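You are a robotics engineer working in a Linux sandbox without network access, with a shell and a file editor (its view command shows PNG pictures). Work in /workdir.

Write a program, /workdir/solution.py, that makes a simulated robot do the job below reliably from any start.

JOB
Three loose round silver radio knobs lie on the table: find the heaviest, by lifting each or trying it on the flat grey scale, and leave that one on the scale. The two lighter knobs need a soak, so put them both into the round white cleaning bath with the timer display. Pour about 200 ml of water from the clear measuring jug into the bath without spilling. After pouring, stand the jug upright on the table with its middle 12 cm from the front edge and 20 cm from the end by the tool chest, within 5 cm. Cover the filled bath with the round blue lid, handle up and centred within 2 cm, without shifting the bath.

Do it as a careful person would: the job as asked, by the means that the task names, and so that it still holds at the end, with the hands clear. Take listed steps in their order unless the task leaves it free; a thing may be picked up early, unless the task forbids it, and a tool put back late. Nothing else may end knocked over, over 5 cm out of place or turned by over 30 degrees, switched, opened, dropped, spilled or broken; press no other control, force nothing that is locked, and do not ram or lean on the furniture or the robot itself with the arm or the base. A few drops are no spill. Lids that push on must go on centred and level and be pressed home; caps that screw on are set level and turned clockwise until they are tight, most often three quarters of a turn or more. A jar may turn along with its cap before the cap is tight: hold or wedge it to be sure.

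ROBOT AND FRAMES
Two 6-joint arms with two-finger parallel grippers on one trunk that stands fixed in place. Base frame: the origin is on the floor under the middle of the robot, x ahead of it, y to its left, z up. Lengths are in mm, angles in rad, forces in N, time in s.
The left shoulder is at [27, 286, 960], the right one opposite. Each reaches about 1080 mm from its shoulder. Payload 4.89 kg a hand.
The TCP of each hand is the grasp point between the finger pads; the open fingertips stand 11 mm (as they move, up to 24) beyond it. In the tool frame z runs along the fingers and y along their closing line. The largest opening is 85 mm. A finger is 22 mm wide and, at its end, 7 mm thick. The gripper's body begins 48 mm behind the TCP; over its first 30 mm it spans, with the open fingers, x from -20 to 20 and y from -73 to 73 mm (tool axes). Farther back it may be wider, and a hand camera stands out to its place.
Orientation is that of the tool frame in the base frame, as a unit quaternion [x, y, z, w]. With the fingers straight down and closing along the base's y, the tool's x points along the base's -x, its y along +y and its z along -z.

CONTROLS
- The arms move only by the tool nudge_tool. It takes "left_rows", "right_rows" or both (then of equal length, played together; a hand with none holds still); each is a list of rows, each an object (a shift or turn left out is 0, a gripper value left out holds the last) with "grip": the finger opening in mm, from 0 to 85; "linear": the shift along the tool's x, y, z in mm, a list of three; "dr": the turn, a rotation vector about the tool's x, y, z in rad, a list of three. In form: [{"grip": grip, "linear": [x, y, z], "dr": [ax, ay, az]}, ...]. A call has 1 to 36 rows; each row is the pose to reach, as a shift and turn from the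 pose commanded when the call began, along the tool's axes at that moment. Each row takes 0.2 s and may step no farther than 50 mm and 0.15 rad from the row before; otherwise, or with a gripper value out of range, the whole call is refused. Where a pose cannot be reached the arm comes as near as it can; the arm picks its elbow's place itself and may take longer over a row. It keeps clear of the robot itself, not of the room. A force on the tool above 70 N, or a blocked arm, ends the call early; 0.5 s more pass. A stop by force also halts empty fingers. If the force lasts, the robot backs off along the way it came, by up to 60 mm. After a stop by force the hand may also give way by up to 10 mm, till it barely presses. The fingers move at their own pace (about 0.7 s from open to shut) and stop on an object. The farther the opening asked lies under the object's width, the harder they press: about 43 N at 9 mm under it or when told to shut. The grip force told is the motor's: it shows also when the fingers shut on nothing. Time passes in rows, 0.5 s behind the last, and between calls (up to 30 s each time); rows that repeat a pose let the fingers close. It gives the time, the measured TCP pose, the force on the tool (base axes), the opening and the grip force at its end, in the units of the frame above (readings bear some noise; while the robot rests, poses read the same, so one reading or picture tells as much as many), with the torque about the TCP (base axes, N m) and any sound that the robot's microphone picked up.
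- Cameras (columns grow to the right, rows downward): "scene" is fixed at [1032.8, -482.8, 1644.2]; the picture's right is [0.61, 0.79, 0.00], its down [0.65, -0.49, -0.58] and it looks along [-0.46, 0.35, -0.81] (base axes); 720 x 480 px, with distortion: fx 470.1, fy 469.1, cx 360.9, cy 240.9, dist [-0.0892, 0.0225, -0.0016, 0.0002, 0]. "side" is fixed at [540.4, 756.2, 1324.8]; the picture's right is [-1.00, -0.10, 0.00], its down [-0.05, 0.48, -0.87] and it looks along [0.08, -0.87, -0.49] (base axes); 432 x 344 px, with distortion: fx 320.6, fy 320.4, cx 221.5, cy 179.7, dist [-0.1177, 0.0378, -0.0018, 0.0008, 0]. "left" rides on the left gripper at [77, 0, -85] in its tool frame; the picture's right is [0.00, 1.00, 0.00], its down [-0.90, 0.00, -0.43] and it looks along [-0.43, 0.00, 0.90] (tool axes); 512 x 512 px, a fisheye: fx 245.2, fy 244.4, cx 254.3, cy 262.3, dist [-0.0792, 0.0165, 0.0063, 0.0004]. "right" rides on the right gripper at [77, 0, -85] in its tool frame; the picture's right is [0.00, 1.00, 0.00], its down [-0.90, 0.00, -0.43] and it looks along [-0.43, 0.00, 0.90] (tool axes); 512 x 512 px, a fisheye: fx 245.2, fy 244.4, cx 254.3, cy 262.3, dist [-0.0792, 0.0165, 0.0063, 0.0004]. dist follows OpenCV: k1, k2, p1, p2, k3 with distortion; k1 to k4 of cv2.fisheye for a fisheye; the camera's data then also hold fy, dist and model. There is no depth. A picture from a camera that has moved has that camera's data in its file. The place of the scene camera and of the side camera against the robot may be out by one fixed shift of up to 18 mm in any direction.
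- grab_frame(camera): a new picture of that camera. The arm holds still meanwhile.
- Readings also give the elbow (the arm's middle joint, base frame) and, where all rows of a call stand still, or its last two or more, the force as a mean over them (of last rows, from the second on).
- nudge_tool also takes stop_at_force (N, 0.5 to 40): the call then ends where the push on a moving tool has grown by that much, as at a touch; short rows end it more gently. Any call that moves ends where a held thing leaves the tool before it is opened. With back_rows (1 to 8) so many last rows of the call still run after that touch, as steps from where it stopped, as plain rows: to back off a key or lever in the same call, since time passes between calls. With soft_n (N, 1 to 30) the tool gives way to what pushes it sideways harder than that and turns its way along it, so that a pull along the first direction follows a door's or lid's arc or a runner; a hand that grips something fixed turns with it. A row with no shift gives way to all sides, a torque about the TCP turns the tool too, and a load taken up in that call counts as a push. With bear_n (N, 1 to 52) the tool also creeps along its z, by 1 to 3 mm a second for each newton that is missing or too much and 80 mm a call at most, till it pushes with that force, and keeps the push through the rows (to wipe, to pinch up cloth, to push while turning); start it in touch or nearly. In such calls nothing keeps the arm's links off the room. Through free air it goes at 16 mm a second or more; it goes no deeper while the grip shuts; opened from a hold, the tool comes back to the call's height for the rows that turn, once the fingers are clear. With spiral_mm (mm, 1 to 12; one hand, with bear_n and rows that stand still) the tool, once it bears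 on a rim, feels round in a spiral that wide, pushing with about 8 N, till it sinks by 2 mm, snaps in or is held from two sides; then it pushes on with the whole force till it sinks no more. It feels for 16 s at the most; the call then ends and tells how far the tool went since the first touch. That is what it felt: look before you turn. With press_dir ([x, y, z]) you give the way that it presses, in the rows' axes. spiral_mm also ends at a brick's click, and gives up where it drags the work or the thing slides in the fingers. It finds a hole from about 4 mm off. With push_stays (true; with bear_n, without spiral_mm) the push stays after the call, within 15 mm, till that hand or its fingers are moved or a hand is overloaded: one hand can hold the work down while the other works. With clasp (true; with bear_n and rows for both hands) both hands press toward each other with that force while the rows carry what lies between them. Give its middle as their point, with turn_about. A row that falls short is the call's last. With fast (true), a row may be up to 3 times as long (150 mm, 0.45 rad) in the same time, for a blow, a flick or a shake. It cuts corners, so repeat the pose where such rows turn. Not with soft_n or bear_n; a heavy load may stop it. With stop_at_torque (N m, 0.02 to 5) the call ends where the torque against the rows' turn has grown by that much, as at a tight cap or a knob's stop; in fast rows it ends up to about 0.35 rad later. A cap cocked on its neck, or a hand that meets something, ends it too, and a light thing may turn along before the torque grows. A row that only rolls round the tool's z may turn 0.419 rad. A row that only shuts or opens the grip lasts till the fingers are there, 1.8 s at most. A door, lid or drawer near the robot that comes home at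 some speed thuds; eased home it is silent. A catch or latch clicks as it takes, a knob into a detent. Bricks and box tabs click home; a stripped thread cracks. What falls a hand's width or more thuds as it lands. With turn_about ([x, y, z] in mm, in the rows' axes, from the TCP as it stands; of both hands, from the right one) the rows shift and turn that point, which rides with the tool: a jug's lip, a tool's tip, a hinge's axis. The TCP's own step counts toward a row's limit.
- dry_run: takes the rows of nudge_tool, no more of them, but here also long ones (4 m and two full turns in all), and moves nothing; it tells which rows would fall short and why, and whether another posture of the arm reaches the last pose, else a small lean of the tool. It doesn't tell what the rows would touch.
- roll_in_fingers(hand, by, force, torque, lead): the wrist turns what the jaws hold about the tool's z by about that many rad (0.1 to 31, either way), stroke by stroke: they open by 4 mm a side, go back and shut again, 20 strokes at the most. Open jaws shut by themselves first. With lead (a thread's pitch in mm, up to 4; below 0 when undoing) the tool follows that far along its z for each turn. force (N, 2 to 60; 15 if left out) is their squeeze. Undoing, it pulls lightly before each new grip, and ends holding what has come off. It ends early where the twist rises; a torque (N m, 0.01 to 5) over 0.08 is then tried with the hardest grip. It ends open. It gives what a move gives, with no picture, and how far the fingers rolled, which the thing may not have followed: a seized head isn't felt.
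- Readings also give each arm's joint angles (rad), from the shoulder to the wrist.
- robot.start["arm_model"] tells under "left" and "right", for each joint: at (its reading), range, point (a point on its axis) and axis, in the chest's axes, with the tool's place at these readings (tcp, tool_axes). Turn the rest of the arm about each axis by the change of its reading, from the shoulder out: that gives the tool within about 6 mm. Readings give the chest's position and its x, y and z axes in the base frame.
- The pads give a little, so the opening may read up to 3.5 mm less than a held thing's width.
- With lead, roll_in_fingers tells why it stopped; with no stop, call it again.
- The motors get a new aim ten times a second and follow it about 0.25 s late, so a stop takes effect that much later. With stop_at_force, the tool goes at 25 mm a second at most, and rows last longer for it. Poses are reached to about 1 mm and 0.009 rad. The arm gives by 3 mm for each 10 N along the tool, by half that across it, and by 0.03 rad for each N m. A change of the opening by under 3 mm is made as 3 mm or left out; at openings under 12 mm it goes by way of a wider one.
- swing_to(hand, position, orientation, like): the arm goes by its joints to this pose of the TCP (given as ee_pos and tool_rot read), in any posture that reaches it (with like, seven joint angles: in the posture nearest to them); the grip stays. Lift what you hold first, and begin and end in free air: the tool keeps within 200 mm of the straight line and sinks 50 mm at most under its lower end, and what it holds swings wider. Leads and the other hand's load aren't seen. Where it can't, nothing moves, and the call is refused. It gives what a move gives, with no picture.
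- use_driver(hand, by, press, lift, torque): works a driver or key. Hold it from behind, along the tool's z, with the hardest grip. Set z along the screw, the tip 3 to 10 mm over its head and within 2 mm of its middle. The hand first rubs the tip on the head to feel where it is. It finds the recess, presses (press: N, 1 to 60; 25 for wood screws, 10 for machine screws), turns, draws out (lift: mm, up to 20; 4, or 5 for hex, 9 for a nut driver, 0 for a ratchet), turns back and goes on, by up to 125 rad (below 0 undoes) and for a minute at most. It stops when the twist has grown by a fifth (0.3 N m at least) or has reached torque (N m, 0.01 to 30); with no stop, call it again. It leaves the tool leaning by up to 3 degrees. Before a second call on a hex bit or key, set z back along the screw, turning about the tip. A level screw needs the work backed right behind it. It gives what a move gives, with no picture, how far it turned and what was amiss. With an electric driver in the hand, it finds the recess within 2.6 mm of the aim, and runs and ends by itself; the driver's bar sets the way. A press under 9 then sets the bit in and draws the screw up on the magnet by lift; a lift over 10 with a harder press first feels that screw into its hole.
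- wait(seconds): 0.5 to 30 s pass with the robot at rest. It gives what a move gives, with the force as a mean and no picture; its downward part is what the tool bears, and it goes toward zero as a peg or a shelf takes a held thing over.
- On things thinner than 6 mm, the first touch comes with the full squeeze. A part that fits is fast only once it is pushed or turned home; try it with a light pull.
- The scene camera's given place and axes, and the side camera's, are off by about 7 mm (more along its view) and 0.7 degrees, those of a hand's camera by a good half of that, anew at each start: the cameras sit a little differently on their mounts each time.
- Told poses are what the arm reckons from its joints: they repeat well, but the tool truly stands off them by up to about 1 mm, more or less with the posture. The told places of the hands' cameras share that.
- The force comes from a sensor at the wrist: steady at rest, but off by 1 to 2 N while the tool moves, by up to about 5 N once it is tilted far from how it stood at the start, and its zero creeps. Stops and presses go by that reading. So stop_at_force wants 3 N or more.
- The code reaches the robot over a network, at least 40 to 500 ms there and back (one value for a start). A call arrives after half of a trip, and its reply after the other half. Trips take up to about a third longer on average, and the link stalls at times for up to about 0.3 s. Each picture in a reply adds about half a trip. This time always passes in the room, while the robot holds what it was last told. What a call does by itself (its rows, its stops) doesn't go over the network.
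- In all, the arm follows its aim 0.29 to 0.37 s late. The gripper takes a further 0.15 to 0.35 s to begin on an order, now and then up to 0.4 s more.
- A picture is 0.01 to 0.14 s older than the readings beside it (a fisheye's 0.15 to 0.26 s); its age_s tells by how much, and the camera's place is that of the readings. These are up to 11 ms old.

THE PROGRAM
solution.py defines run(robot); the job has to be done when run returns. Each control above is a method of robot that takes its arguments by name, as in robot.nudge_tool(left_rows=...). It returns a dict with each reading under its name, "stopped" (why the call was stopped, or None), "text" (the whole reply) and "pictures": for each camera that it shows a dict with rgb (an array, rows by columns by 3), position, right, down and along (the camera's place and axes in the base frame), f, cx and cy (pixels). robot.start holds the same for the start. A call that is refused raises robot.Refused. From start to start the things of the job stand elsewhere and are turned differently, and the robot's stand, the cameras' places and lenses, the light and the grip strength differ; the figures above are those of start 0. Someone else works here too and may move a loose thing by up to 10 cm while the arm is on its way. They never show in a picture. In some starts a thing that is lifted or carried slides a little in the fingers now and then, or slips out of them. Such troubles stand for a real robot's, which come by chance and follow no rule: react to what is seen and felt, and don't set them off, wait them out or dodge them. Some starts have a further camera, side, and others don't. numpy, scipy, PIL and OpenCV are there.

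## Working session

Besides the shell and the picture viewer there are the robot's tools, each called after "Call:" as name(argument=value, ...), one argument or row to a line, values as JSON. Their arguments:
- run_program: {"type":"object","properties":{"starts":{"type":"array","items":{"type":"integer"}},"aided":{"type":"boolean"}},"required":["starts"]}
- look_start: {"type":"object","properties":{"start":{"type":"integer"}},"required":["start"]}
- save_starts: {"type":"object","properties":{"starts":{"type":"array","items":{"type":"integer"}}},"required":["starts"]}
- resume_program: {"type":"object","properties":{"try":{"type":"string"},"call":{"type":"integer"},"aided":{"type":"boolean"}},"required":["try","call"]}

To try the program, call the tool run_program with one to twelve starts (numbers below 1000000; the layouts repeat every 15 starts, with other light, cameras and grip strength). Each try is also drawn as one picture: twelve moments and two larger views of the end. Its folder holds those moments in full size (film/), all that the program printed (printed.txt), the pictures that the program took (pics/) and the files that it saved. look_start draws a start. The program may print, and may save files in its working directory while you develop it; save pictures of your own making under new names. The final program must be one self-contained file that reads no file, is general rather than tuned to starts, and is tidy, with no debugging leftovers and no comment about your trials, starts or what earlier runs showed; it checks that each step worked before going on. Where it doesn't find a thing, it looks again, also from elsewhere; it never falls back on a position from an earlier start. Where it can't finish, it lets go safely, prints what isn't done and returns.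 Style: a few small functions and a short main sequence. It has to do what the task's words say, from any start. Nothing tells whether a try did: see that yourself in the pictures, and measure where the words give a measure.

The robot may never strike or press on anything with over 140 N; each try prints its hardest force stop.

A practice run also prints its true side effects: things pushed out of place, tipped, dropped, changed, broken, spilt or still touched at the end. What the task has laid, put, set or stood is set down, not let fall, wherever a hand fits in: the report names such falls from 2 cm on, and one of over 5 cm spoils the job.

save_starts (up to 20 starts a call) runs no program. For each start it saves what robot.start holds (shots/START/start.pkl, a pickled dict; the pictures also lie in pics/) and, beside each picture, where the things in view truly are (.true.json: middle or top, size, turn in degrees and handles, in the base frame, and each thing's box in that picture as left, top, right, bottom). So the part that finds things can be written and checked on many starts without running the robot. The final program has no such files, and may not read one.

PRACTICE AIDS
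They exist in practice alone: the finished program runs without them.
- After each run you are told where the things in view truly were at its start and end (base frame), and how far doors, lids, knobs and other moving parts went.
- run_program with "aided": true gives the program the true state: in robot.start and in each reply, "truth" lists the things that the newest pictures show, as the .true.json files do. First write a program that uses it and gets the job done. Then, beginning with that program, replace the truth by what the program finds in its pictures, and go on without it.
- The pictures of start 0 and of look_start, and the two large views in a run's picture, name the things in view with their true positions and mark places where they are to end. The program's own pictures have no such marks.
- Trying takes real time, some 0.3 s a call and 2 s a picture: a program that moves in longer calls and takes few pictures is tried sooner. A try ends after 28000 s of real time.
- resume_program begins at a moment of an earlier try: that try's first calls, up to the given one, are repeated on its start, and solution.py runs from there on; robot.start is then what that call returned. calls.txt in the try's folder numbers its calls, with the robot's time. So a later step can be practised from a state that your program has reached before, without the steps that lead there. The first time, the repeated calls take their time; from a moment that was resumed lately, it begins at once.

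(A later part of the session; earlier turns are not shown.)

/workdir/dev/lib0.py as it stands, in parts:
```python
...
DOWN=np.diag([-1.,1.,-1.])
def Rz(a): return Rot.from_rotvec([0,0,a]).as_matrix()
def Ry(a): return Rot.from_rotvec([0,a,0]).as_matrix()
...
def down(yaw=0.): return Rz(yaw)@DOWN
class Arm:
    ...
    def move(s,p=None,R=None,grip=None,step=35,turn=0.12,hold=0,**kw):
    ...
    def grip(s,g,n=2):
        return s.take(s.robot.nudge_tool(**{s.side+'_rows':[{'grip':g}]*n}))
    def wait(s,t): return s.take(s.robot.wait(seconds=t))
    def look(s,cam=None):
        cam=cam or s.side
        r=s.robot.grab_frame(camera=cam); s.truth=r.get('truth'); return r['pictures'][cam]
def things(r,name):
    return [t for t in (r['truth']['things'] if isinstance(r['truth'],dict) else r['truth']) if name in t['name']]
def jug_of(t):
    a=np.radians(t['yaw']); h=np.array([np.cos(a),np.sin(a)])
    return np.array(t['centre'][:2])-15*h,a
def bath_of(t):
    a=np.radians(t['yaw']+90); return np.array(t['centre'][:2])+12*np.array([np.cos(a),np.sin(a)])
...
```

View /workdir/dev/m.png

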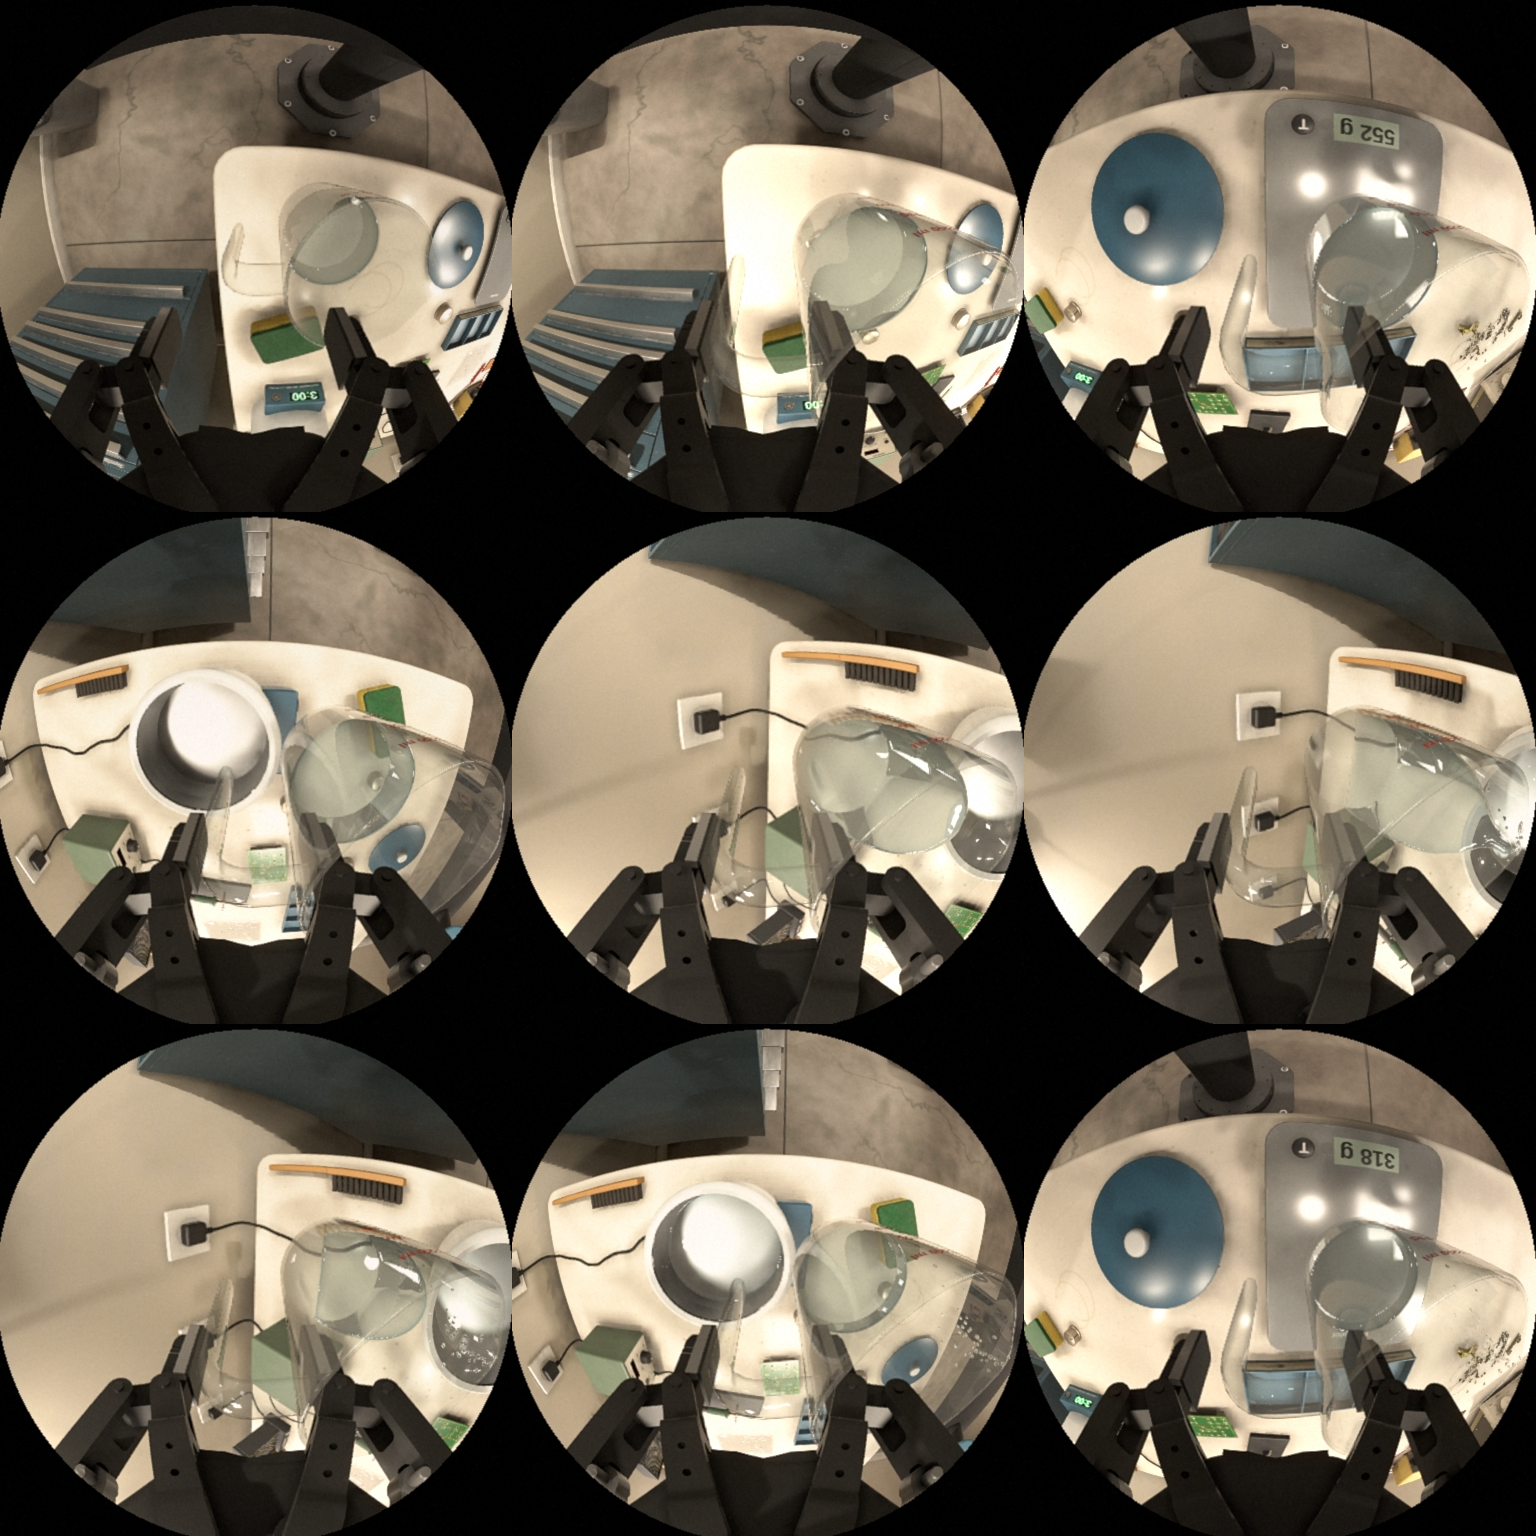

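View /workdir/dev/m2.png

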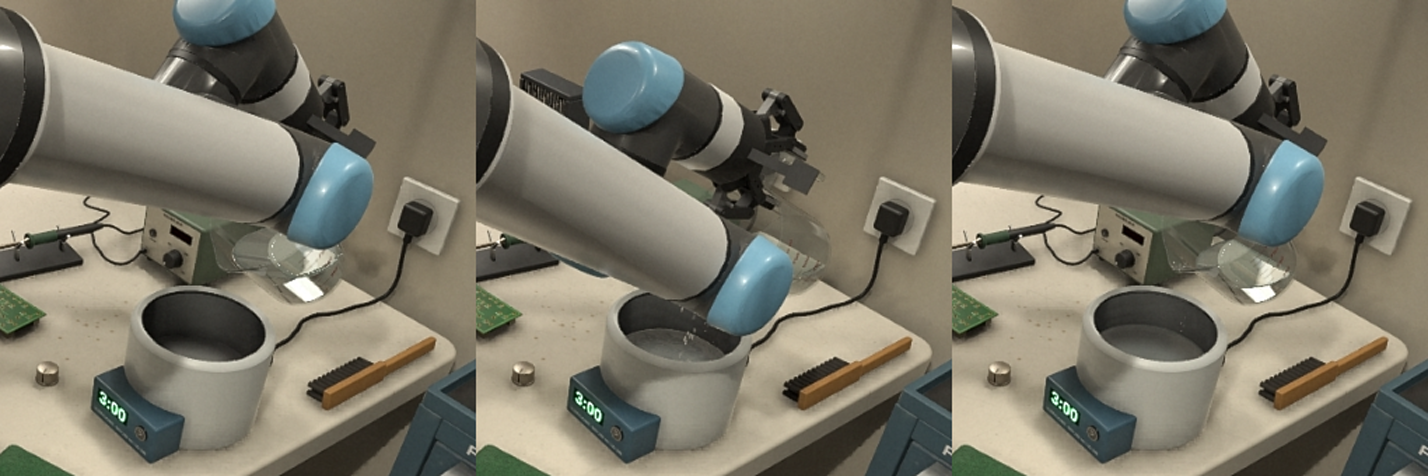

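```bash
cd /workdir; cat > dev/e5.py <<'E'
import time, json
def run(robot):
    T0=time.time()
    R=Arm(robot,'right'); L=Arm(robot,'left'); st=robot.start; log=[]
    L.move([430,520,1150],down(),step=45)
    te=np.array(things(st,'table end')[0]['top'][:2]); cor=te-[110,190]
    bath=bath_of(things(st,'ultrasonic')[0]); pan=np.array(things(st,'pan')[0]['top']); lid=np.array(things(st,'bath lid')[0]['centre'][:2])
    jug,ja=jug_of(things(st,'jug')[0])
    def shot(tag):
        p=R.look(); log.append((tag,p,R.p,R.R,R.truth)); pickle.dump(log,open('log.pkl','wb'))
    def view(tag,xy,z,yaw=0.,lean=0.):
        Q=Rz(yaw)@Ry(-lean)@DOWN
        R.move(np.array([*xy,z])-Q@[77,0,-85],Q,step=45,turn=.14,hold=2); shot(tag)
    view('over',[640,-110],1170)
    view('over',[500,-150],1100)
    view('lid',lid+[40,0],1000,1.0); view('lid',lid+[40,0],1000,-1.0)
    view('jug',jug+[70,70],1030,0)
    view('jug',jug+[0,0],1020,0)
    view('jug',jug+[-70,70],1020,0)
    view('jug',jug+[-70,-70],1020,0)
    view('jug',jug+[70,-70],1020,0)
    view('jug',jug+[0,-190],1020,0)
    view('bath',bath-[110,0],1040,0)
    view('mid',cor+[270,330],1020,0)
    print('views',R.r['time'],round(time.time()-T0))
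    K=down(-np.pi/2+.3)
    for i in range(3):
        for tries in range(3):
            R.wait(.5); ks=things(R.r,'pulled')
            if len(ks)<3: view('mid',cor+[270,330],1020,0); R.wait(.5); ks=things(R.r,'pulled')
            k=ks[i]; c=np.array(k['centre']); d=k['size'][0]
            R.move([c[0],c[1],max(R.p[2],850)],K,grip=d+20,step=45,turn=.14)
            R.move([c[0],c[1],820],K,hold=2); shot('knob')
            R.move([c[0],c[1],790],K); R.move([c[0],c[1],765],K,step=5,stop_at_force=8); shot('at')
            R.grip(0,1); print('grip',k['name'],c,R.w,R.gf,[u['centre'] for u in things(R.r,'pulled')])
            ok=abs(R.w-d)<4
            for p,Q in [([c[0],c[1],820],K),([pan[0],pan[1],820],down()),([pan[0],pan[1],783.5],down())][:3 if ok else 1]:
                R.move(p,Q,turn=.14,step=45 if p[2]>800 else 15)
                if R.r['stopped']: print(R.r['text']); ok=False; shot('lost'); break
            if ok: break
        R.move(hold=3); f1=R.r.get('right_mean force'); R.grip(d+20,1); R.wait(.5); print('release',f1,R.r['right_mean force']); shot('scale')
        R.grip(0,1)
        for p,Q in [([pan[0],pan[1],820],down()),([c[0],c[1],820],K),([c[0],c[1],765.5],K)]:
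            R.move(p,Q,turn=.14,step=45 if p[2]>800 else 15)
            if R.r['stopped']: print(R.r['text']); shot('lost')
        R.grip(d+20,1); R.move([c[0],c[1],850],K); shot('left')
        print('knob',R.r['time'],round(time.time()-T0))
    for step in (8,1.5,.5):
        out=[]
        for i in range(4):
            R.move(R.p+[0,0,8*(-1)**i],K,step=step,hold=3); out.append(R.r.get('right_mean force'))
        print(step,out)
    print('end',R.r['time'],round(time.time()-T0))
E
cat dev/lib0.py dev/e5.py > solution.py
```

```text
(no output)
```

Call:
run_program(
  starts=[0,1,3,5,7,9],
  aided=true,
)

```text
start 0: the program ran to its end; ended at 207 s after 113 calls; force stops 0; side effects: none; picture: runs/006_start0/film.png
truly, at the start (base frame, mm): pulled tuning knob middle [671.0, 38.0, 749.0], turned -180.0 degrees; parts scale pan top [513.0, 220.0, 758.0], turned -90.0 degrees; pulled tone knob middle [620.0, -46.0, 749.0], turned 174.0 degrees; ultrasonic bath middle [892.0, -140.0, 800.0], turned -180.0 degrees; pulled tone knob middle [603.0, -150.0, 749.0], turned 22.0 degrees; water jug middle [469.0, -279.0, 812.0], turned -87.0 degrees; table end top [480.0, -180.0, 740.0], turned -90.0 degrees; bath lid middle [478.0, 31.0, 756.0], turned -94.0 degrees; parts scale middle [495.0, 220.0, 749.0], turned -90.0 degrees; parts scale tare button middle [409.0, 165.0, 759.0], slid to -0.0 (shut 0.0, open 2.0); sorting tray middle [678.0, 215.0, 750.0], turned -90.0 degrees; sponge middle [620.0, -270.0, 756.0]
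truly, at the end (base frame, mm): pulled tuning knob middle [671.0, 37.0, 750.0], turned -177.0 degrees; parts scale pan top [513.0, 220.0, 758.0], turned -90.0 degrees; pulled tone knob middle [586.0, 9.0, 749.0], turned -171.0 degrees; ultrasonic bath middle [892.0, -140.0, 800.0], turned -180.0 degrees; pulled tone knob middle [700.0, -148.0, 749.0], turned 12.0 degrees; water jug middle [469.0, -279.0, 812.0], turned -87.0 degrees; table end top [480.0, -180.0, 740.0], turned -90.0 degrees; bath lid middle [478.0, 31.0, 756.0], turned -94.0 degrees; sponge middle [620.0, -270.0, 756.0]; bath start button middle [857.0, -48.0, 774.0], slid to -0.0 (shut 0.0, open 2.0); tuner circuit board middle [780.0, 25.0, 749.0], turned -82.0 degrees; soldering iron rest middle [890.0, 120.0, 766.0], turned -10.0 degrees; soldering iron middle [909.0, 116.0, 780.0], turned -10.0 degrees; soldering station heat knob middle [1037.0, -28.0, 777.0], turned to 0.0 degrees (shut 0.0, open 270.0); sorting tray middle [678.0, 215.0, 750.0], turned -90.0 degrees; ultrasonic bath cord middle [1087.0, -247.0, 774.0]
truly, parts that move: parts scale tare button slides from 0 (shut) to 2 (open) mm: -0 at the start, -0 to -0 on the way, -0 at the end; bath start button slides from 0 (shut) to 2 (open) mm: -0 at the start, -0 to -0 on the way, -0 at the end; soldering station heat knob turns from 0 (shut) to 270 (open) degrees: 0 at the start, 0 to 0 on the way, 0 at the end; soldering station power button slides from 0 (shut) to 2 (open) mm: -0 at the start, -0 to -0 on the way, -0 at the end; dial cord pulley turns from 0 (shut) to 360 (open) degrees: 0 at the start, 0 to 0 on the way, 0 at the end; dial cord pulley turns from 0 (shut) to 360 (open) degrees: -0 at the start, -0 to -0 on the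 way, -0 at the end; dial cord pulley turns from 0 (shut) to 360 (open) degrees: -0 at the start, -0 to -0 on the way, -0 at the end
views 41.8 77
grip pulled tuning knob [671.  38. 749.] 40.0 42.8 [[671.0, 38.0, 750.0], [620.0, -46.0, 749.0], [603.0, -150.0, 749.0]]
release [0.43, 0.39, -0.27] [0.56, 0.36, 0.18]
knob 81.0 143
grip pulled tone knob [620. -46. 749.] 28.4 42.9 [[671.0, 37.0, 750.0], [620.0, -46.0, 750.0], [603.0, -150.0, 749.0]]
release [-0.62, -0.32, 8.61] [0.24, 0.37, 0.6]
time: 111.7
left_ee_pos: [429.9, 520.0, 1149.9]
left_tool_rot: [0.0, 1.0, 0.0, 0.0]
left_ft_force: [0.1, 0.3, 0.2]
left_wrist_torque: [-0.03, 0.01, 0.01]
left_gripper_width: 85.3
left_grasp_force: 0.0
left_joint angles: [-0.621, -0.316, 0.0, 1.815, 1.499, 1.571, -0.621]
left_elbow: [-42.8, 337.1, 1363.7]
right_ee_pos: [620.4, -43.6, 820.6]
right_tool_rot: [0.588, 0.809, 0.0, -0.003]
right_ft_force: [0.1, 0.4, 0.4]
right_wrist_torque: [-0.04, 0.01, -0.04]
right_gripper_width: 0.0
right_grasp_force: 34.6
right_joint angles: [0.389, 0.634, 0.0, 1.593, 2.224, 1.566, 1.648]
right_elbow: [289.9, -318.2, 1302.0]
right joints allow a turn about the tool's z of: [1.396, -4.712]
chest position: [-0.0, 0.0, 960.0]
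chest axes: [[1.0, 0.0, 0.0], [0.0, 1.0, 0.0], [0.0, 0.0, 1.0]]
stopped in row 10 (right hand): the held thing left the tool; the commanded pose is now the measured one
knob 117.8 208
grip pulled tone knob [ 603. -150.  749.] 0.0 34.7 [[671.0, 37.0, 750.0], [586.0, 9.0, 749.0], [699.0, -148.0, 749.0]]
grip pulled tone knob [ 699. -148.  749.] 28.9 42.9 [[671.0, 37.0, 750.0], [586.0, 9.0, 749.0], [699.0, -148.0, 750.0]]
release [0.5, 0.1, 1.44] [0.3, -0.23, 0.01]
knob 167.3 292
8 [[0.15, 0.03, -0.25], [0.08, 0.12, 0.31], [0.26, 0.19, -0.71], [0.02, 0.35, 0.29]]
1.5 [[0.41, 0.3, -0.27], [-0.15, 0.28, 0.31], [0.01, 0.12, -0.53], [0.43, 0.1, 0.15]]
0.5 [[0.3, 0.22, 0.33], [0.37, 0.43, 0.34], [0.27, 0.36, 0.42], [0.19, 0.39, 0.31]]
end 207.1 347

start 1: the program ran to its end; ended at 163 s after 103 calls; force stops 0; side effects: none; picture: runs/006_start1/film.png
truly, at the start (base frame, mm): pulled tuning knob middle [696.0, 16.0, 749.0], turned 162.0 degrees; parts scale pan top [513.0, 220.0, 758.0], turned -90.0 degrees; pulled tone knob middle [791.0, -67.0, 749.0], turned -44.0 degrees; ultrasonic bath middle [930.0, -186.0, 800.0], turned -90.0 degrees; pulled tone knob middle [604.0, -135.0, 749.0], turned -53.0 degrees; water jug middle [439.0, -225.0, 812.0], turned 14.0 degrees; table end top [480.0, -180.0, 740.0], turned -90.0 degrees; bath lid middle [500.0, 28.0, 756.0], turned 3.0 degrees; parts scale middle [495.0, 220.0, 749.0], turned -90.0 degrees; sorting tray middle [678.0, 215.0, 750.0], turned -90.0 degrees; parts scale tare button middle [409.0, 165.0, 759.0], slid to -0.0 (shut 0.0, open 2.0); sponge middle [620.0, -270.0, 756.0]
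truly, at the end (base frame, mm): pulled tuning knob middle [696.0, 16.0, 750.0], turned 163.0 degrees; parts scale pan top [513.0, 220.0, 758.0], turned -90.0 degrees; pulled tone knob middle [791.0, -67.0, 749.0], turned -44.0 degrees; ultrasonic bath middle [930.0, -186.0, 800.0], turned -90.0 degrees; pulled tone knob middle [605.0, -135.0, 749.0], turned -53.0 degrees; water jug middle [439.0, -225.0, 812.0], turned 14.0 degrees; table end top [480.0, -180.0, 740.0], turned -90.0 degrees; bath lid middle [500.0, 28.0, 756.0], turned 3.0 degrees; sponge middle [620.0, -270.0, 756.0]; tuner circuit board middle [780.0, 25.0, 749.0], turned -82.0 degrees; bath start button middle [837.0, -221.0, 774.0], slid to -0.0 (shut 0.0, open 2.0); parts scale tare button middle [409.0, 165.0, 759.0], slid to -0.0 (shut 0.0, open 2.0); sorting tray middle [678.0, 215.0, 750.0], turned -90.0 degrees; parts scale middle [495.0, 220.0, 749.0], turned -90.0 degrees; soldering iron rest middle [890.0, 120.0, 766.0], turned -10.0 degrees; soldering iron middle [909.0, 117.0, 780.0], turned -10.0 degrees
truly, parts that move: parts scale tare button slides from 0 (shut) to 2 (open) mm: -0 at the start, -0 to -0 on the way, -0 at the end; bath start button slides from 0 (shut) to 2 (open) mm: -0 at the start, -0 to -0 on the way, -0 at the end; dial cord pulley turns from 0 (shut) to 360 (open) degrees: 0 at the start, 0 to 0 on the way, 0 at the end; soldering station heat knob turns from 0 (shut) to 270 (open) degrees: 0 at the start, 0 to 0 on the way, 0 at the end; soldering station power button slides from 0 (shut) to 2 (open) mm: -0 at the start, -0 to -0 on the way, -0 at the end; dial cord pulley turns from 0 (shut) to 360 (open) degrees: 0 at the start, 0 to 0 on the way, 0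 at the end; dial cord pulley turns from 0 (shut) to 360 (open) degrees: -0 at the start, -0 to -0 on the way, -0 at the end; dial cord pulley turns from 0 (shut) to 360 (open) degrees: -0 at the start, -0 to -0 on the way, -0 at the end
views 35.2 61
grip pulled tuning knob [696.  16. 749.] 39.6 29.1 [[696.0, 16.0, 749.0], [791.0, -67.0, 749.0], [604.0, -135.0, 749.0]]
release [-0.05, 0.69, -1.05] [-0.03, 0.69, -0.76]
knob 66.9 120
grip pulled tone knob [791. -67. 749.] 28.4 29.2 [[696.0, 16.0, 750.0], [791.0, -67.0, 749.0], [604.0, -135.0, 749.0]]
release [0.83, 0.39, -0.45] [0.4, 0.71, -0.69]
knob 96.3 175
grip pulled tone knob [ 604. -135.  749.] 28.4 28.7 [[696.0, 16.0, 750.0], [791.0, -67.0, 749.0], [606.0, -134.0, 750.0]]
release [-0.03, -0.04, -0.65] [-0.03, -0.05, -0.62]
knob 126.8 231
8 [[0.61, -0.56, -0.66], [0.03, 0.65, -0.58], [0.33, 0.09, -0.78], [0.34, 0.55, 0.06]]
1.5 [[-0.22, 0.71, -0.76], [-0.43, 0.47, -0.75], [-0.46, 0.65, -1.0], [0.24, 0.75, -0.36]]
0.5 [[-0.06, 0.4, -1.44], [0.0, 0.32, -0.24], [-0.3, 0.69, -0.94], [0.94, 0.46, -0.56]]
end 162.5 276

start 3: the program ran to its end; ended at 212 s after 112 calls; force stops 0; side effects: none; picture: runs/006_start3/film.png
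truly, at the start (base frame, mm): pulled tuning knob middle [648.0, -7.0, 749.0], turned 59.0 degrees; parts scale pan top [463.0, 170.0, 758.0], turned -90.0 degrees; pulled tone knob middle [612.0, -84.0, 749.0], turned -65.0 degrees; ultrasonic bath middle [791.0, -331.0, 800.0], turned -20.0 degrees; pulled tone knob middle [579.0, -224.0, 749.0], turned 38.0 degrees; water jug middle [364.0, -272.0, 812.0], turned -88.0 degrees; table end top [430.0, -230.0, 740.0], turned -90.0 degrees; bath lid middle [447.0, -18.0, 756.0], turned -82.0 degrees; sponge middle [570.0, -320.0, 756.0]; parts scale tare button middle [359.0, 115.0, 759.0], slid to -0.0 (shut 0.0, open 2.0); parts scale middle [445.0, 170.0, 749.0], turned -90.0 degrees
truly, at the end (base frame, mm): pulled tuning knob middle [648.0, -7.0, 750.0], turned 60.0 degrees; parts scale pan top [463.0, 170.0, 758.0], turned -90.0 degrees; pulled tone knob middle [537.0, -112.0, 749.0], turned -53.0 degrees; ultrasonic bath middle [791.0, -331.0, 800.0], turned -20.0 degrees; pulled tone knob middle [579.0, -224.0, 749.0], turned 39.0 degrees; water jug middle [364.0, -272.0, 812.0], turned -88.0 degrees; table end top [430.0, -230.0, 740.0], turned -90.0 degrees; bath lid middle [447.0, -18.0, 756.0], turned -82.0 degrees; sponge middle [570.0, -320.0, 756.0]; tuner circuit board middle [731.0, -25.0, 749.0], turned -82.0 degrees; bath start button middle [792.0, -431.0, 774.0], slid to -0.0 (shut 0.0, open 2.0); sorting tray middle [628.0, 165.0, 750.0], turned -90.0 degrees; soldering iron rest middle [840.0, 70.0, 766.0], turned -10.0 degrees; parts scale tare button middle [359.0, 115.0, 759.0], slid to -0.0 (shut 0.0, open 2.0); soldering iron middle [859.0, 66.0, 780.0], turned -10.0 degrees; parts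 scale middle [445.0, 170.0, 749.0], turned -90.0 degrees
truly, parts that move: parts scale tare button slides from 0 (shut) to 2 (open) mm: -0 at the start, -0 to -0 on the way, -0 at the end; soldering station heat knob turns from 0 (shut) to 270 (open) degrees: 0 at the start, 0 to 0 on the way, 0 at the end; dial cord pulley turns from 0 (shut) to 360 (open) degrees: 0 at the start, 0 to 0 on the way, 0 at the end; bath start button slides from 0 (shut) to 2 (open) mm: -0 at the start, -0 to -0 on the way, -0 at the end; soldering station power button slides from 0 (shut) to 2 (open) mm: -0 at the start, -0 to -0 on the way, -0 at the end; dial cord pulley turns from 0 (shut) to 360 (open) degrees: 0 at the start, 0 to 0 on the way, 0 at the end; dial cord pulley turns from 0 (shut) to 360 (open) degrees: -0 at the start, -0 to -0 on the way, -0 at the end; dial cord pulley turns from 0 (shut) to 360 (open) degrees: -0 at the start, -0 to -0 on the way, -0 at the end
views 43.6 76
grip pulled tuning knob [648.  -7. 749.] 40.0 41.0 [[648.0, -7.0, 750.0], [612.0, -84.0, 749.0], [579.0, -224.0, 749.0]]
release [0.04, 0.17, -0.16] [0.12, 0.15, 0.11]
knob 82.7 148
grip pulled tone knob [612. -84. 749.] 0.0 34.3 [[648.0, -7.0, 750.0], [537.0, -112.0, 749.0], [579.0, -224.0, 749.0]]
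grip pulled tone knob [ 537. -112.  749.] 28.4 41.2 [[648.0, -7.0, 750.0], [537.0, -113.0, 750.0], [579.0, -224.0, 749.0]]
release [0.01, -0.08, 0.14] [-0.13, -0.11, 0.24]
knob 134.8 245
grip pulled tone knob [ 579. -224.  749.] 28.7 41.2 [[648.0, -7.0, 750.0], [537.0, -112.0, 749.0], [579.0, -224.0, 749.0]]
release [-0.19, 0.22, -0.09] [-0.2, 0.09, 0.13]
knob 171.5 307
8 [[-0.76, -0.18, 0.2], [-0.49, -0.29, 0.33], [-0.69, 0.13, 0.1], [-0.47, -0.06, 0.35]]
1.5 [[-0.36, -0.19, 0.28], [-0.27, 0.36, 0.3], [-0.52, 0.0, 0.2], [-0.37, -0.22, 0.58]]
0.5 [[-0.68, 0.35, 0.16], [-0.54, 0.2, 0.74], [-0.42, -0.08, 0.72], [-0.4, 0.09, 0.38]]
end 211.7 353

start 5: the program ran to its end; ended at 159 s after 103 calls; force stops 0; side effects: none; picture: runs/006_start5/film.png
truly, at the start (base frame, mm): pulled tuning knob middle [565.0, -50.0, 749.0], turned 148.0 degrees; parts scale pan top [463.0, 170.0, 758.0], turned -90.0 degrees; pulled tone knob middle [637.0, -169.0, 749.0], turned -155.0 degrees; ultrasonic bath middle [784.0, -308.0, 800.0], turned -153.0 degrees; pulled tone knob middle [523.0, -201.0, 749.0], turned -50.0 degrees; water jug middle [414.0, -340.0, 812.0], turned -169.0 degrees; table end top [430.0, -230.0, 740.0], turned -90.0 degrees; bath lid middle [430.0, -30.0, 756.0], turned -90.0 degrees; parts scale tare button middle [359.0, 115.0, 759.0], slid to -0.0 (shut 0.0, open 2.0); parts scale middle [445.0, 170.0, 749.0], turned -90.0 degrees
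truly, at the end (base frame, mm): pulled tuning knob middle [566.0, -49.0, 750.0], turned 149.0 degrees; parts scale pan top [463.0, 170.0, 758.0], turned -90.0 degrees; pulled tone knob middle [638.0, -169.0, 749.0], turned -154.0 degrees; ultrasonic bath middle [784.0, -308.0, 800.0], turned -153.0 degrees; pulled tone knob middle [523.0, -201.0, 749.0], turned -49.0 degrees; water jug middle [414.0, -340.0, 812.0], turned -169.0 degrees; table end top [430.0, -230.0, 740.0], turned -90.0 degrees; bath lid middle [430.0, -30.0, 756.0], turned -90.0 degrees; sponge middle [570.0, -320.0, 756.0]; bath start button middle [710.0, -241.0, 774.0], slid to -0.0 (shut 0.0, open 2.0); tuner circuit board middle [730.0, -25.0, 749.0], turned -82.0 degrees; parts scale tare button middle [359.0, 115.0, 759.0], slid to -0.0 (shut 0.0, open 2.0); parts scale middle [445.0, 170.0, 749.0], turned -90.0 degrees; sorting tray middle [628.0, 165.0, 750.0], turned -90.0 degrees; soldering iron rest middle [840.0, 70.0, 766.0], turned -10.0 degrees; dial cord pulley middle [597.0, 415.0, 756.0], turned to 0.0 degrees (shut 0.0, open 360.0)
truly, parts that move: parts scale tare button slides from 0 (shut) to 2 (open) mm: -0 at the start, -0 to -0 on the way, -0 at the end; dial cord pulley turns from 0 (shut) to 360 (open) degrees: 0 at the start, 0 to 0 on the way, 0 at the end; bath start button slides from 0 (shut) to 2 (open) mm: -0 at the start, -0 to -0 on the way, -0 at the end; soldering station heat knob turns from 0 (shut) to 270 (open) degrees: 0 at the start, 0 to 0 on the way, 0 at the end; soldering station power button slides from 0 (shut) to 2 (open) mm: -0 at the start, -0 to -0 on the way, -0 at the end; dial cord pulley turns from 0 (shut) to 360 (open) degrees: 0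 at the start, 0 to 0 on the way, 0 at the end; dial cord pulley turns from 0 (shut) to 360 (open) degrees: -0 at the start, -0 to -0 on the way, -0 at the end; dial cord pulley turns from 0 (shut) to 360 (open) degrees: -0 at the start, -0 to -0 on the way, -0 at the end
views 34.7 77
grip pulled tuning knob [565. -50. 749.] 40.0 24.2 [[566.0, -50.0, 750.0], [637.0, -169.0, 749.0], [523.0, -201.0, 749.0]]
release [-0.72, 0.49, 0.67] [-0.73, 0.51, 0.96]
knob 66.2 138
grip pulled tone knob [ 637. -169.  749.] 28.3 25.2 [[566.0, -49.0, 750.0], [638.0, -169.0, 750.0], [523.0, -201.0, 749.0]]
release [-0.24, 0.37, 0.48] [-0.57, 0.23, 0.76]
knob 95.2 194
grip pulled tone knob [ 523. -201.  749.] 28.3 24.5 [[566.0, -49.0, 750.0], [638.0, -169.0, 749.0], [524.0, -201.0, 750.0]]
release [-0.71, 0.92, 1.02] [-0.67, 0.94, 0.9]
knob 124.1 244
8 [[-0.83, 0.84, 0.12], [-0.73, 0.12, 0.89], [-1.06, 0.62, 0.15], [-1.03, 0.67, 0.61]]
1.5 [[-0.51, 1.09, -0.46], [-0.67, 0.73, 0.27], [-0.75, 0.91, -0.22], [-1.02, 0.69, 0.67]]
0.5 [[-0.33, 0.48, -0.2], [-1.1, 0.79, 0.43], [-0.71, 0.48, 0.03], [-0.28, 1.04, 0.75]]
end 159.1 280

start 7: the program ran to its end; ended at 156 s after 112 calls; force stops 0; side effects: none; picture: runs/006_start7/film.png
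truly, at the start (base frame, mm): pulled tuning knob middle [634.0, -11.0, 749.0], turned -112.0 degrees; parts scale pan top [463.0, 220.0, 758.0], turned -90.0 degrees; pulled tone knob middle [657.0, -92.0, 749.0], turned 122.0 degrees; ultrasonic bath middle [829.0, -275.0, 800.0], turned -98.0 degrees; pulled tone knob middle [472.0, -115.0, 749.0], turned 56.0 degrees; water jug middle [415.0, -250.0, 812.0], turned 0.0 degrees; table end top [430.0, -180.0, 740.0], turned -90.0 degrees; bath lid middle [430.0, 20.0, 756.0], turned -90.0 degrees; parts scale middle [445.0, 220.0, 749.0], turned -90.0 degrees; sorting tray middle [628.0, 215.0, 750.0], turned -90.0 degrees; parts scale tare button middle [359.0, 165.0, 759.0], slid to -0.0 (shut 0.0, open 2.0); tuner circuit board middle [730.0, 25.0, 749.0], turned -82.0 degrees
truly, at the end (base frame, mm): pulled tuning knob middle [634.0, -10.0, 750.0], turned -114.0 degrees; parts scale pan top [463.0, 220.0, 758.0], turned -90.0 degrees; pulled tone knob middle [657.0, -92.0, 749.0], turned 122.0 degrees; ultrasonic bath middle [829.0, -275.0, 800.0], turned -98.0 degrees; pulled tone knob middle [420.0, -102.0, 749.0], turned 57.0 degrees; water jug middle [415.0, -250.0, 812.0], turned 0.0 degrees; table end top [430.0, -180.0, 740.0], turned -90.0 degrees; bath lid middle [430.0, 20.0, 756.0], turned -90.0 degrees; sponge middle [570.0, -270.0, 756.0]; parts scale tare button middle [359.0, 165.0, 759.0], slid to -0.0 (shut 0.0, open 2.0); parts scale middle [445.0, 220.0, 749.0], turned -90.0 degrees; tuner circuit board middle [730.0, 25.0, 749.0], turned -82.0 degrees; sorting tray middle [628.0, 215.0, 750.0], turned -90.0 degrees; three pulley bracket middle [605.0, 462.0, 753.0], turned -90.0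 degrees
truly, parts that move: parts scale tare button slides from 0 (shut) to 2 (open) mm: -0 at the start, -0 to -0 on the way, -0 at the end; dial cord pulley turns from 0 (shut) to 360 (open) degrees: 0 at the start, 0 to 0 on the way, 0 at the end; soldering station heat knob turns from 0 (shut) to 270 (open) degrees: 0 at the start, 0 to 0 on the way, 0 at the end; bath start button slides from 0 (shut) to 2 (open) mm: -0 at the start, -0 to -0 on the way, -0 at the end; soldering station power button slides from 0 (shut) to 2 (open) mm: -0 at the start, -0 to -0 on the way, -0 at the end; dial cord pulley turns from 0 (shut) to 360 (open) degrees: 0 at the start, 0 to 0 on the way, 0 at the end; dial cord pulley turns from 0 (shut) to 360 (open) degrees: -0 at the start, -0 to -0 on the way, -0 at the end; dial cord pulley turns from 0 (shut) to 360 (open) degrees: -0 at the start, -0 to -0 on the way, -0 at the end
views 32.1 60
grip pulled tuning knob [634. -11. 749.] 40.0 41.6 [[633.0, -11.0, 750.0], [657.0, -92.0, 749.0], [472.0, -115.0, 749.0]]
release [-0.12, 0.25, 0.53] [-0.08, 0.27, 0.84]
knob 60.2 116
grip pulled tone knob [657. -92. 749.] 28.3 41.3 [[634.0, -10.0, 750.0], [657.0, -92.0, 750.0], [472.0, -115.0, 749.0]]
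release [-0.45, 0.39, 0.32] [-0.45, 0.41, 0.41]
knob 85.7 170
grip pulled tone knob [ 472. -115.  749.] 0.0 34.1 [[634.0, -10.0, 750.0], [657.0, -92.0, 749.0], [420.0, -101.0, 749.0]]
grip pulled tone knob [ 420. -101.  749.] 28.3 42.1 [[634.0, -10.0, 750.0], [657.0, -92.0, 749.0], [420.0, -101.0, 750.0]]
release [0.22, 0.02, 0.31] [0.2, 0.0, 0.45]
knob 121.8 245
8 [[-0.3, -0.03, 0.0], [-0.2, 0.19, 0.48], [-0.47, 0.05, 0.53], [-0.01, 0.31, 0.8]]
1.5 [[-0.3, 0.05, 0.46], [-0.01, -0.36, 0.74], [-0.31, 0.46, 0.1], [-0.57, 0.31, 0.69]]
0.5 [[-0.25, 0.29, 0.34], [-0.39, -0.02, 0.39], [-0.08, 0.35, 0.11], [0.11, -0.35, 0.55]]
end 155.8 289

start 9: the program ran to its end; ended at 165 s after 112 calls; force stops 0; side effects: none; picture: runs/006_start9/film.png
truly, at the start (base frame, mm): pulled tuning knob middle [681.0, -9.0, 749.0], turned -176.0 degrees; parts scale pan top [513.0, 220.0, 758.0], turned -90.0 degrees; pulled tone knob middle [599.0, -29.0, 749.0], turned 26.0 degrees; ultrasonic bath middle [818.0, -196.0, 800.0], turned -93.0 degrees; pulled tone knob middle [553.0, -117.0, 749.0], turned 44.0 degrees; water jug middle [423.0, -294.0, 812.0], turned -89.0 degrees; table end top [480.0, -180.0, 740.0], turned -90.0 degrees; bath lid middle [439.0, 29.0, 756.0], turned 168.0 degrees; sponge middle [620.0, -270.0, 756.0]; sorting tray middle [678.0, 215.0, 750.0], turned -90.0 degrees; parts scale middle [495.0, 220.0, 749.0], turned -90.0 degrees; parts scale tare button middle [409.0, 165.0, 759.0], slid to -0.0 (shut 0.0, open 2.0); tuner circuit board middle [780.0, 25.0, 749.0], turned -82.0 degrees; dial cord pulley middle [647.0, 465.0, 756.0], turned to 0.0 degrees (shut 0.0, open 360.0)
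truly, at the end (base frame, mm): pulled tuning knob middle [681.0, -9.0, 750.0], turned -176.0 degrees; parts scale pan top [513.0, 220.0, 758.0], turned -90.0 degrees; pulled tone knob middle [600.0, -29.0, 749.0], turned 26.0 degrees; ultrasonic bath middle [818.0, -196.0, 800.0], turned -93.0 degrees; pulled tone knob middle [488.0, -105.0, 749.0], turned 46.0 degrees; water jug middle [423.0, -294.0, 812.0], turned -89.0 degrees; table end top [480.0, -180.0, 740.0], turned -90.0 degrees; bath lid middle [439.0, 29.0, 756.0], turned 168.0 degrees; sponge middle [620.0, -270.0, 756.0]; parts scale tare button middle [409.0, 165.0, 759.0], slid to -0.0 (shut 0.0, open 2.0); tuner circuit board middle [780.0, 25.0, 749.0], turned -82.0 degrees; parts scale middle [495.0, 220.0, 749.0], turned -90.0 degrees; sorting tray middle [678.0, 215.0, 750.0], turned -90.0 degrees
truly, parts that move: parts scale tare button slides from 0 (shut) to 2 (open) mm: -0 at the start, -0 to -0 on the way, -0 at the end; dial cord pulley turns from 0 (shut) to 360 (open) degrees: 0 at the start, 0 to 0 on the way, 0 at the end; bath start button slides from 0 (shut) to 2 (open) mm: -0 at the start, -0 to -0 on the way, -0 at the end; soldering station heat knob turns from 0 (shut) to 270 (open) degrees: 0 at the start, 0 to 0 on the way, 0 at the end; dial cord pulley turns from 0 (shut) to 360 (open) degrees: 0 at the start, 0 to 0 on the way, 0 at the end; dial cord pulley turns from 0 (shut) to 360 (open) degrees: -0 at the start, -0 to -0 on the way, -0 at the end; dial cord pulley turns from 0 (shut) to 360 (open) degrees: -0 at the start, -0 to -0 on the way, -0 at the end
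views 33.0 60
grip pulled tuning knob [681.  -9. 749.] 39.9 42.1 [[681.0, -9.0, 750.0], [599.0, -29.0, 749.0], [553.0, -117.0, 749.0]]
release [-0.66, -0.44, -0.38] [-0.65, -0.4, -0.06]
knob 62.9 121
grip pulled tone knob [599. -29. 749.] 28.3 41.4 [[681.0, -9.0, 750.0], [599.0, -29.0, 750.0], [553.0, -117.0, 749.0]]
release [-0.86, -1.06, 5.93] [-0.1, -0.15, 0.0]
knob 92.0 181
grip pulled tone knob [ 553. -117.  749.] 0.0 30.3 [[681.0, -9.0, 750.0], [600.0, -29.0, 749.0], [488.0, -106.0, 749.0]]
grip pulled tone knob [ 488. -106.  749.] 28.3 40.9 [[681.0, -9.0, 750.0], [600.0, -29.0, 749.0], [488.0, -106.0, 750.0]]
release [0.12, -1.01, 0.55] [-0.48, -1.01, 0.31]
knob 130.4 256
8 [[-0.05, -0.84, -0.38], [0.73, 0.31, 0.38], [-0.05, -0.53, 0.5], [0.25, -0.6, 0.29]]
1.5 [[-0.05, 0.13, -0.18], [0.44, -0.73, 0.17], [-0.24, -0.54, 0.08], [-0.31, -0.46, 1.28]]
0.5 [[-1.16, -0.47, 0.3], [-0.29, 0.22, 1.0], [0.03, -0.85, 0.48], [0.05, -0.65, 0.87]]
end 165.2 300
```

```bash
cd /workdir; ls -la --time-style=full-iso runs/006*/{solution.py,printed.txt,log.pkl}
```

```text
-rw-r--r-- 1 agent agent 21313253 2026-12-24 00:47:31.539060880 +0000 runs/006_start0/log.pkl
-rw-r--r-- 1 agent agent     1826 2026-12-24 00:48:26.539058410 +0000 runs/006_start0/printed.txt
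-rw-r--r-- 1 agent agent     5681 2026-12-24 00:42:37.786138437 +0000 runs/006_start0/solution.py
-rw-r--r-- 1 agent agent 18945690 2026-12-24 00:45:29.923066341 +0000 runs/006_start1/log.pkl
-rw-r--r-- 1 agent agent      848 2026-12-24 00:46:14.687064331 +0000 runs/006_start1/printed.txt
-rw-r--r-- 1 agent agent     5681 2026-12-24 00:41:36.604567055 +0000 runs/006_start1/solution.py
-rw-r--r-- 1 agent agent 20525691 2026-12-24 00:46:46.299062911 +0000 runs/006_start3/log.pkl
-rw-r--r-- 1 agent agent      966 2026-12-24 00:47:32.263060847 +0000 runs/006_start3/printed.txt
-rw-r--r-- 1 agent agent     5681 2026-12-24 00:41:37.290830035 +0000 runs/006_start3/solution.py
-rw-r--r-- 1 agent agent 18947054 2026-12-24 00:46:41.171063142 +0000 runs/006_start5/log.pkl
-rw-r--r-- 1 agent agent      851 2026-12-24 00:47:17.187718911 +0000 runs/006_start5/printed.txt
-rw-r--r-- 1 agent agent     5681 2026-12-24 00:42:35.869610539 +0000 runs/006_start5/solution.py
-rw-r--r-- 1 agent agent 20524772 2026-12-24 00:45:43.915065713 +0000 runs/006_start7/log.pkl
-rw-r--r-- 1 agent agent      960 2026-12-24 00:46:28.191063725 +0000 runs/006_start7/printed.txt
-rw-r--r-- 1 agent agent     5681 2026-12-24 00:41:38.044178482 +0000 runs/006_start7/solution.py
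-rw-r--r-- 1 agent agent 20521518 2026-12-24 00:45:55.211065206 +0000 runs/006_start9/log.pkl
-rw-r--r-- 1 agent agent      969 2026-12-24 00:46:38.995167811 +0000 runs/006_start9/printed.txt
-rw-r--r-- 1 agent agent     5681 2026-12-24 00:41:37.600542033 +0000 runs/006_start9/solution.py
```

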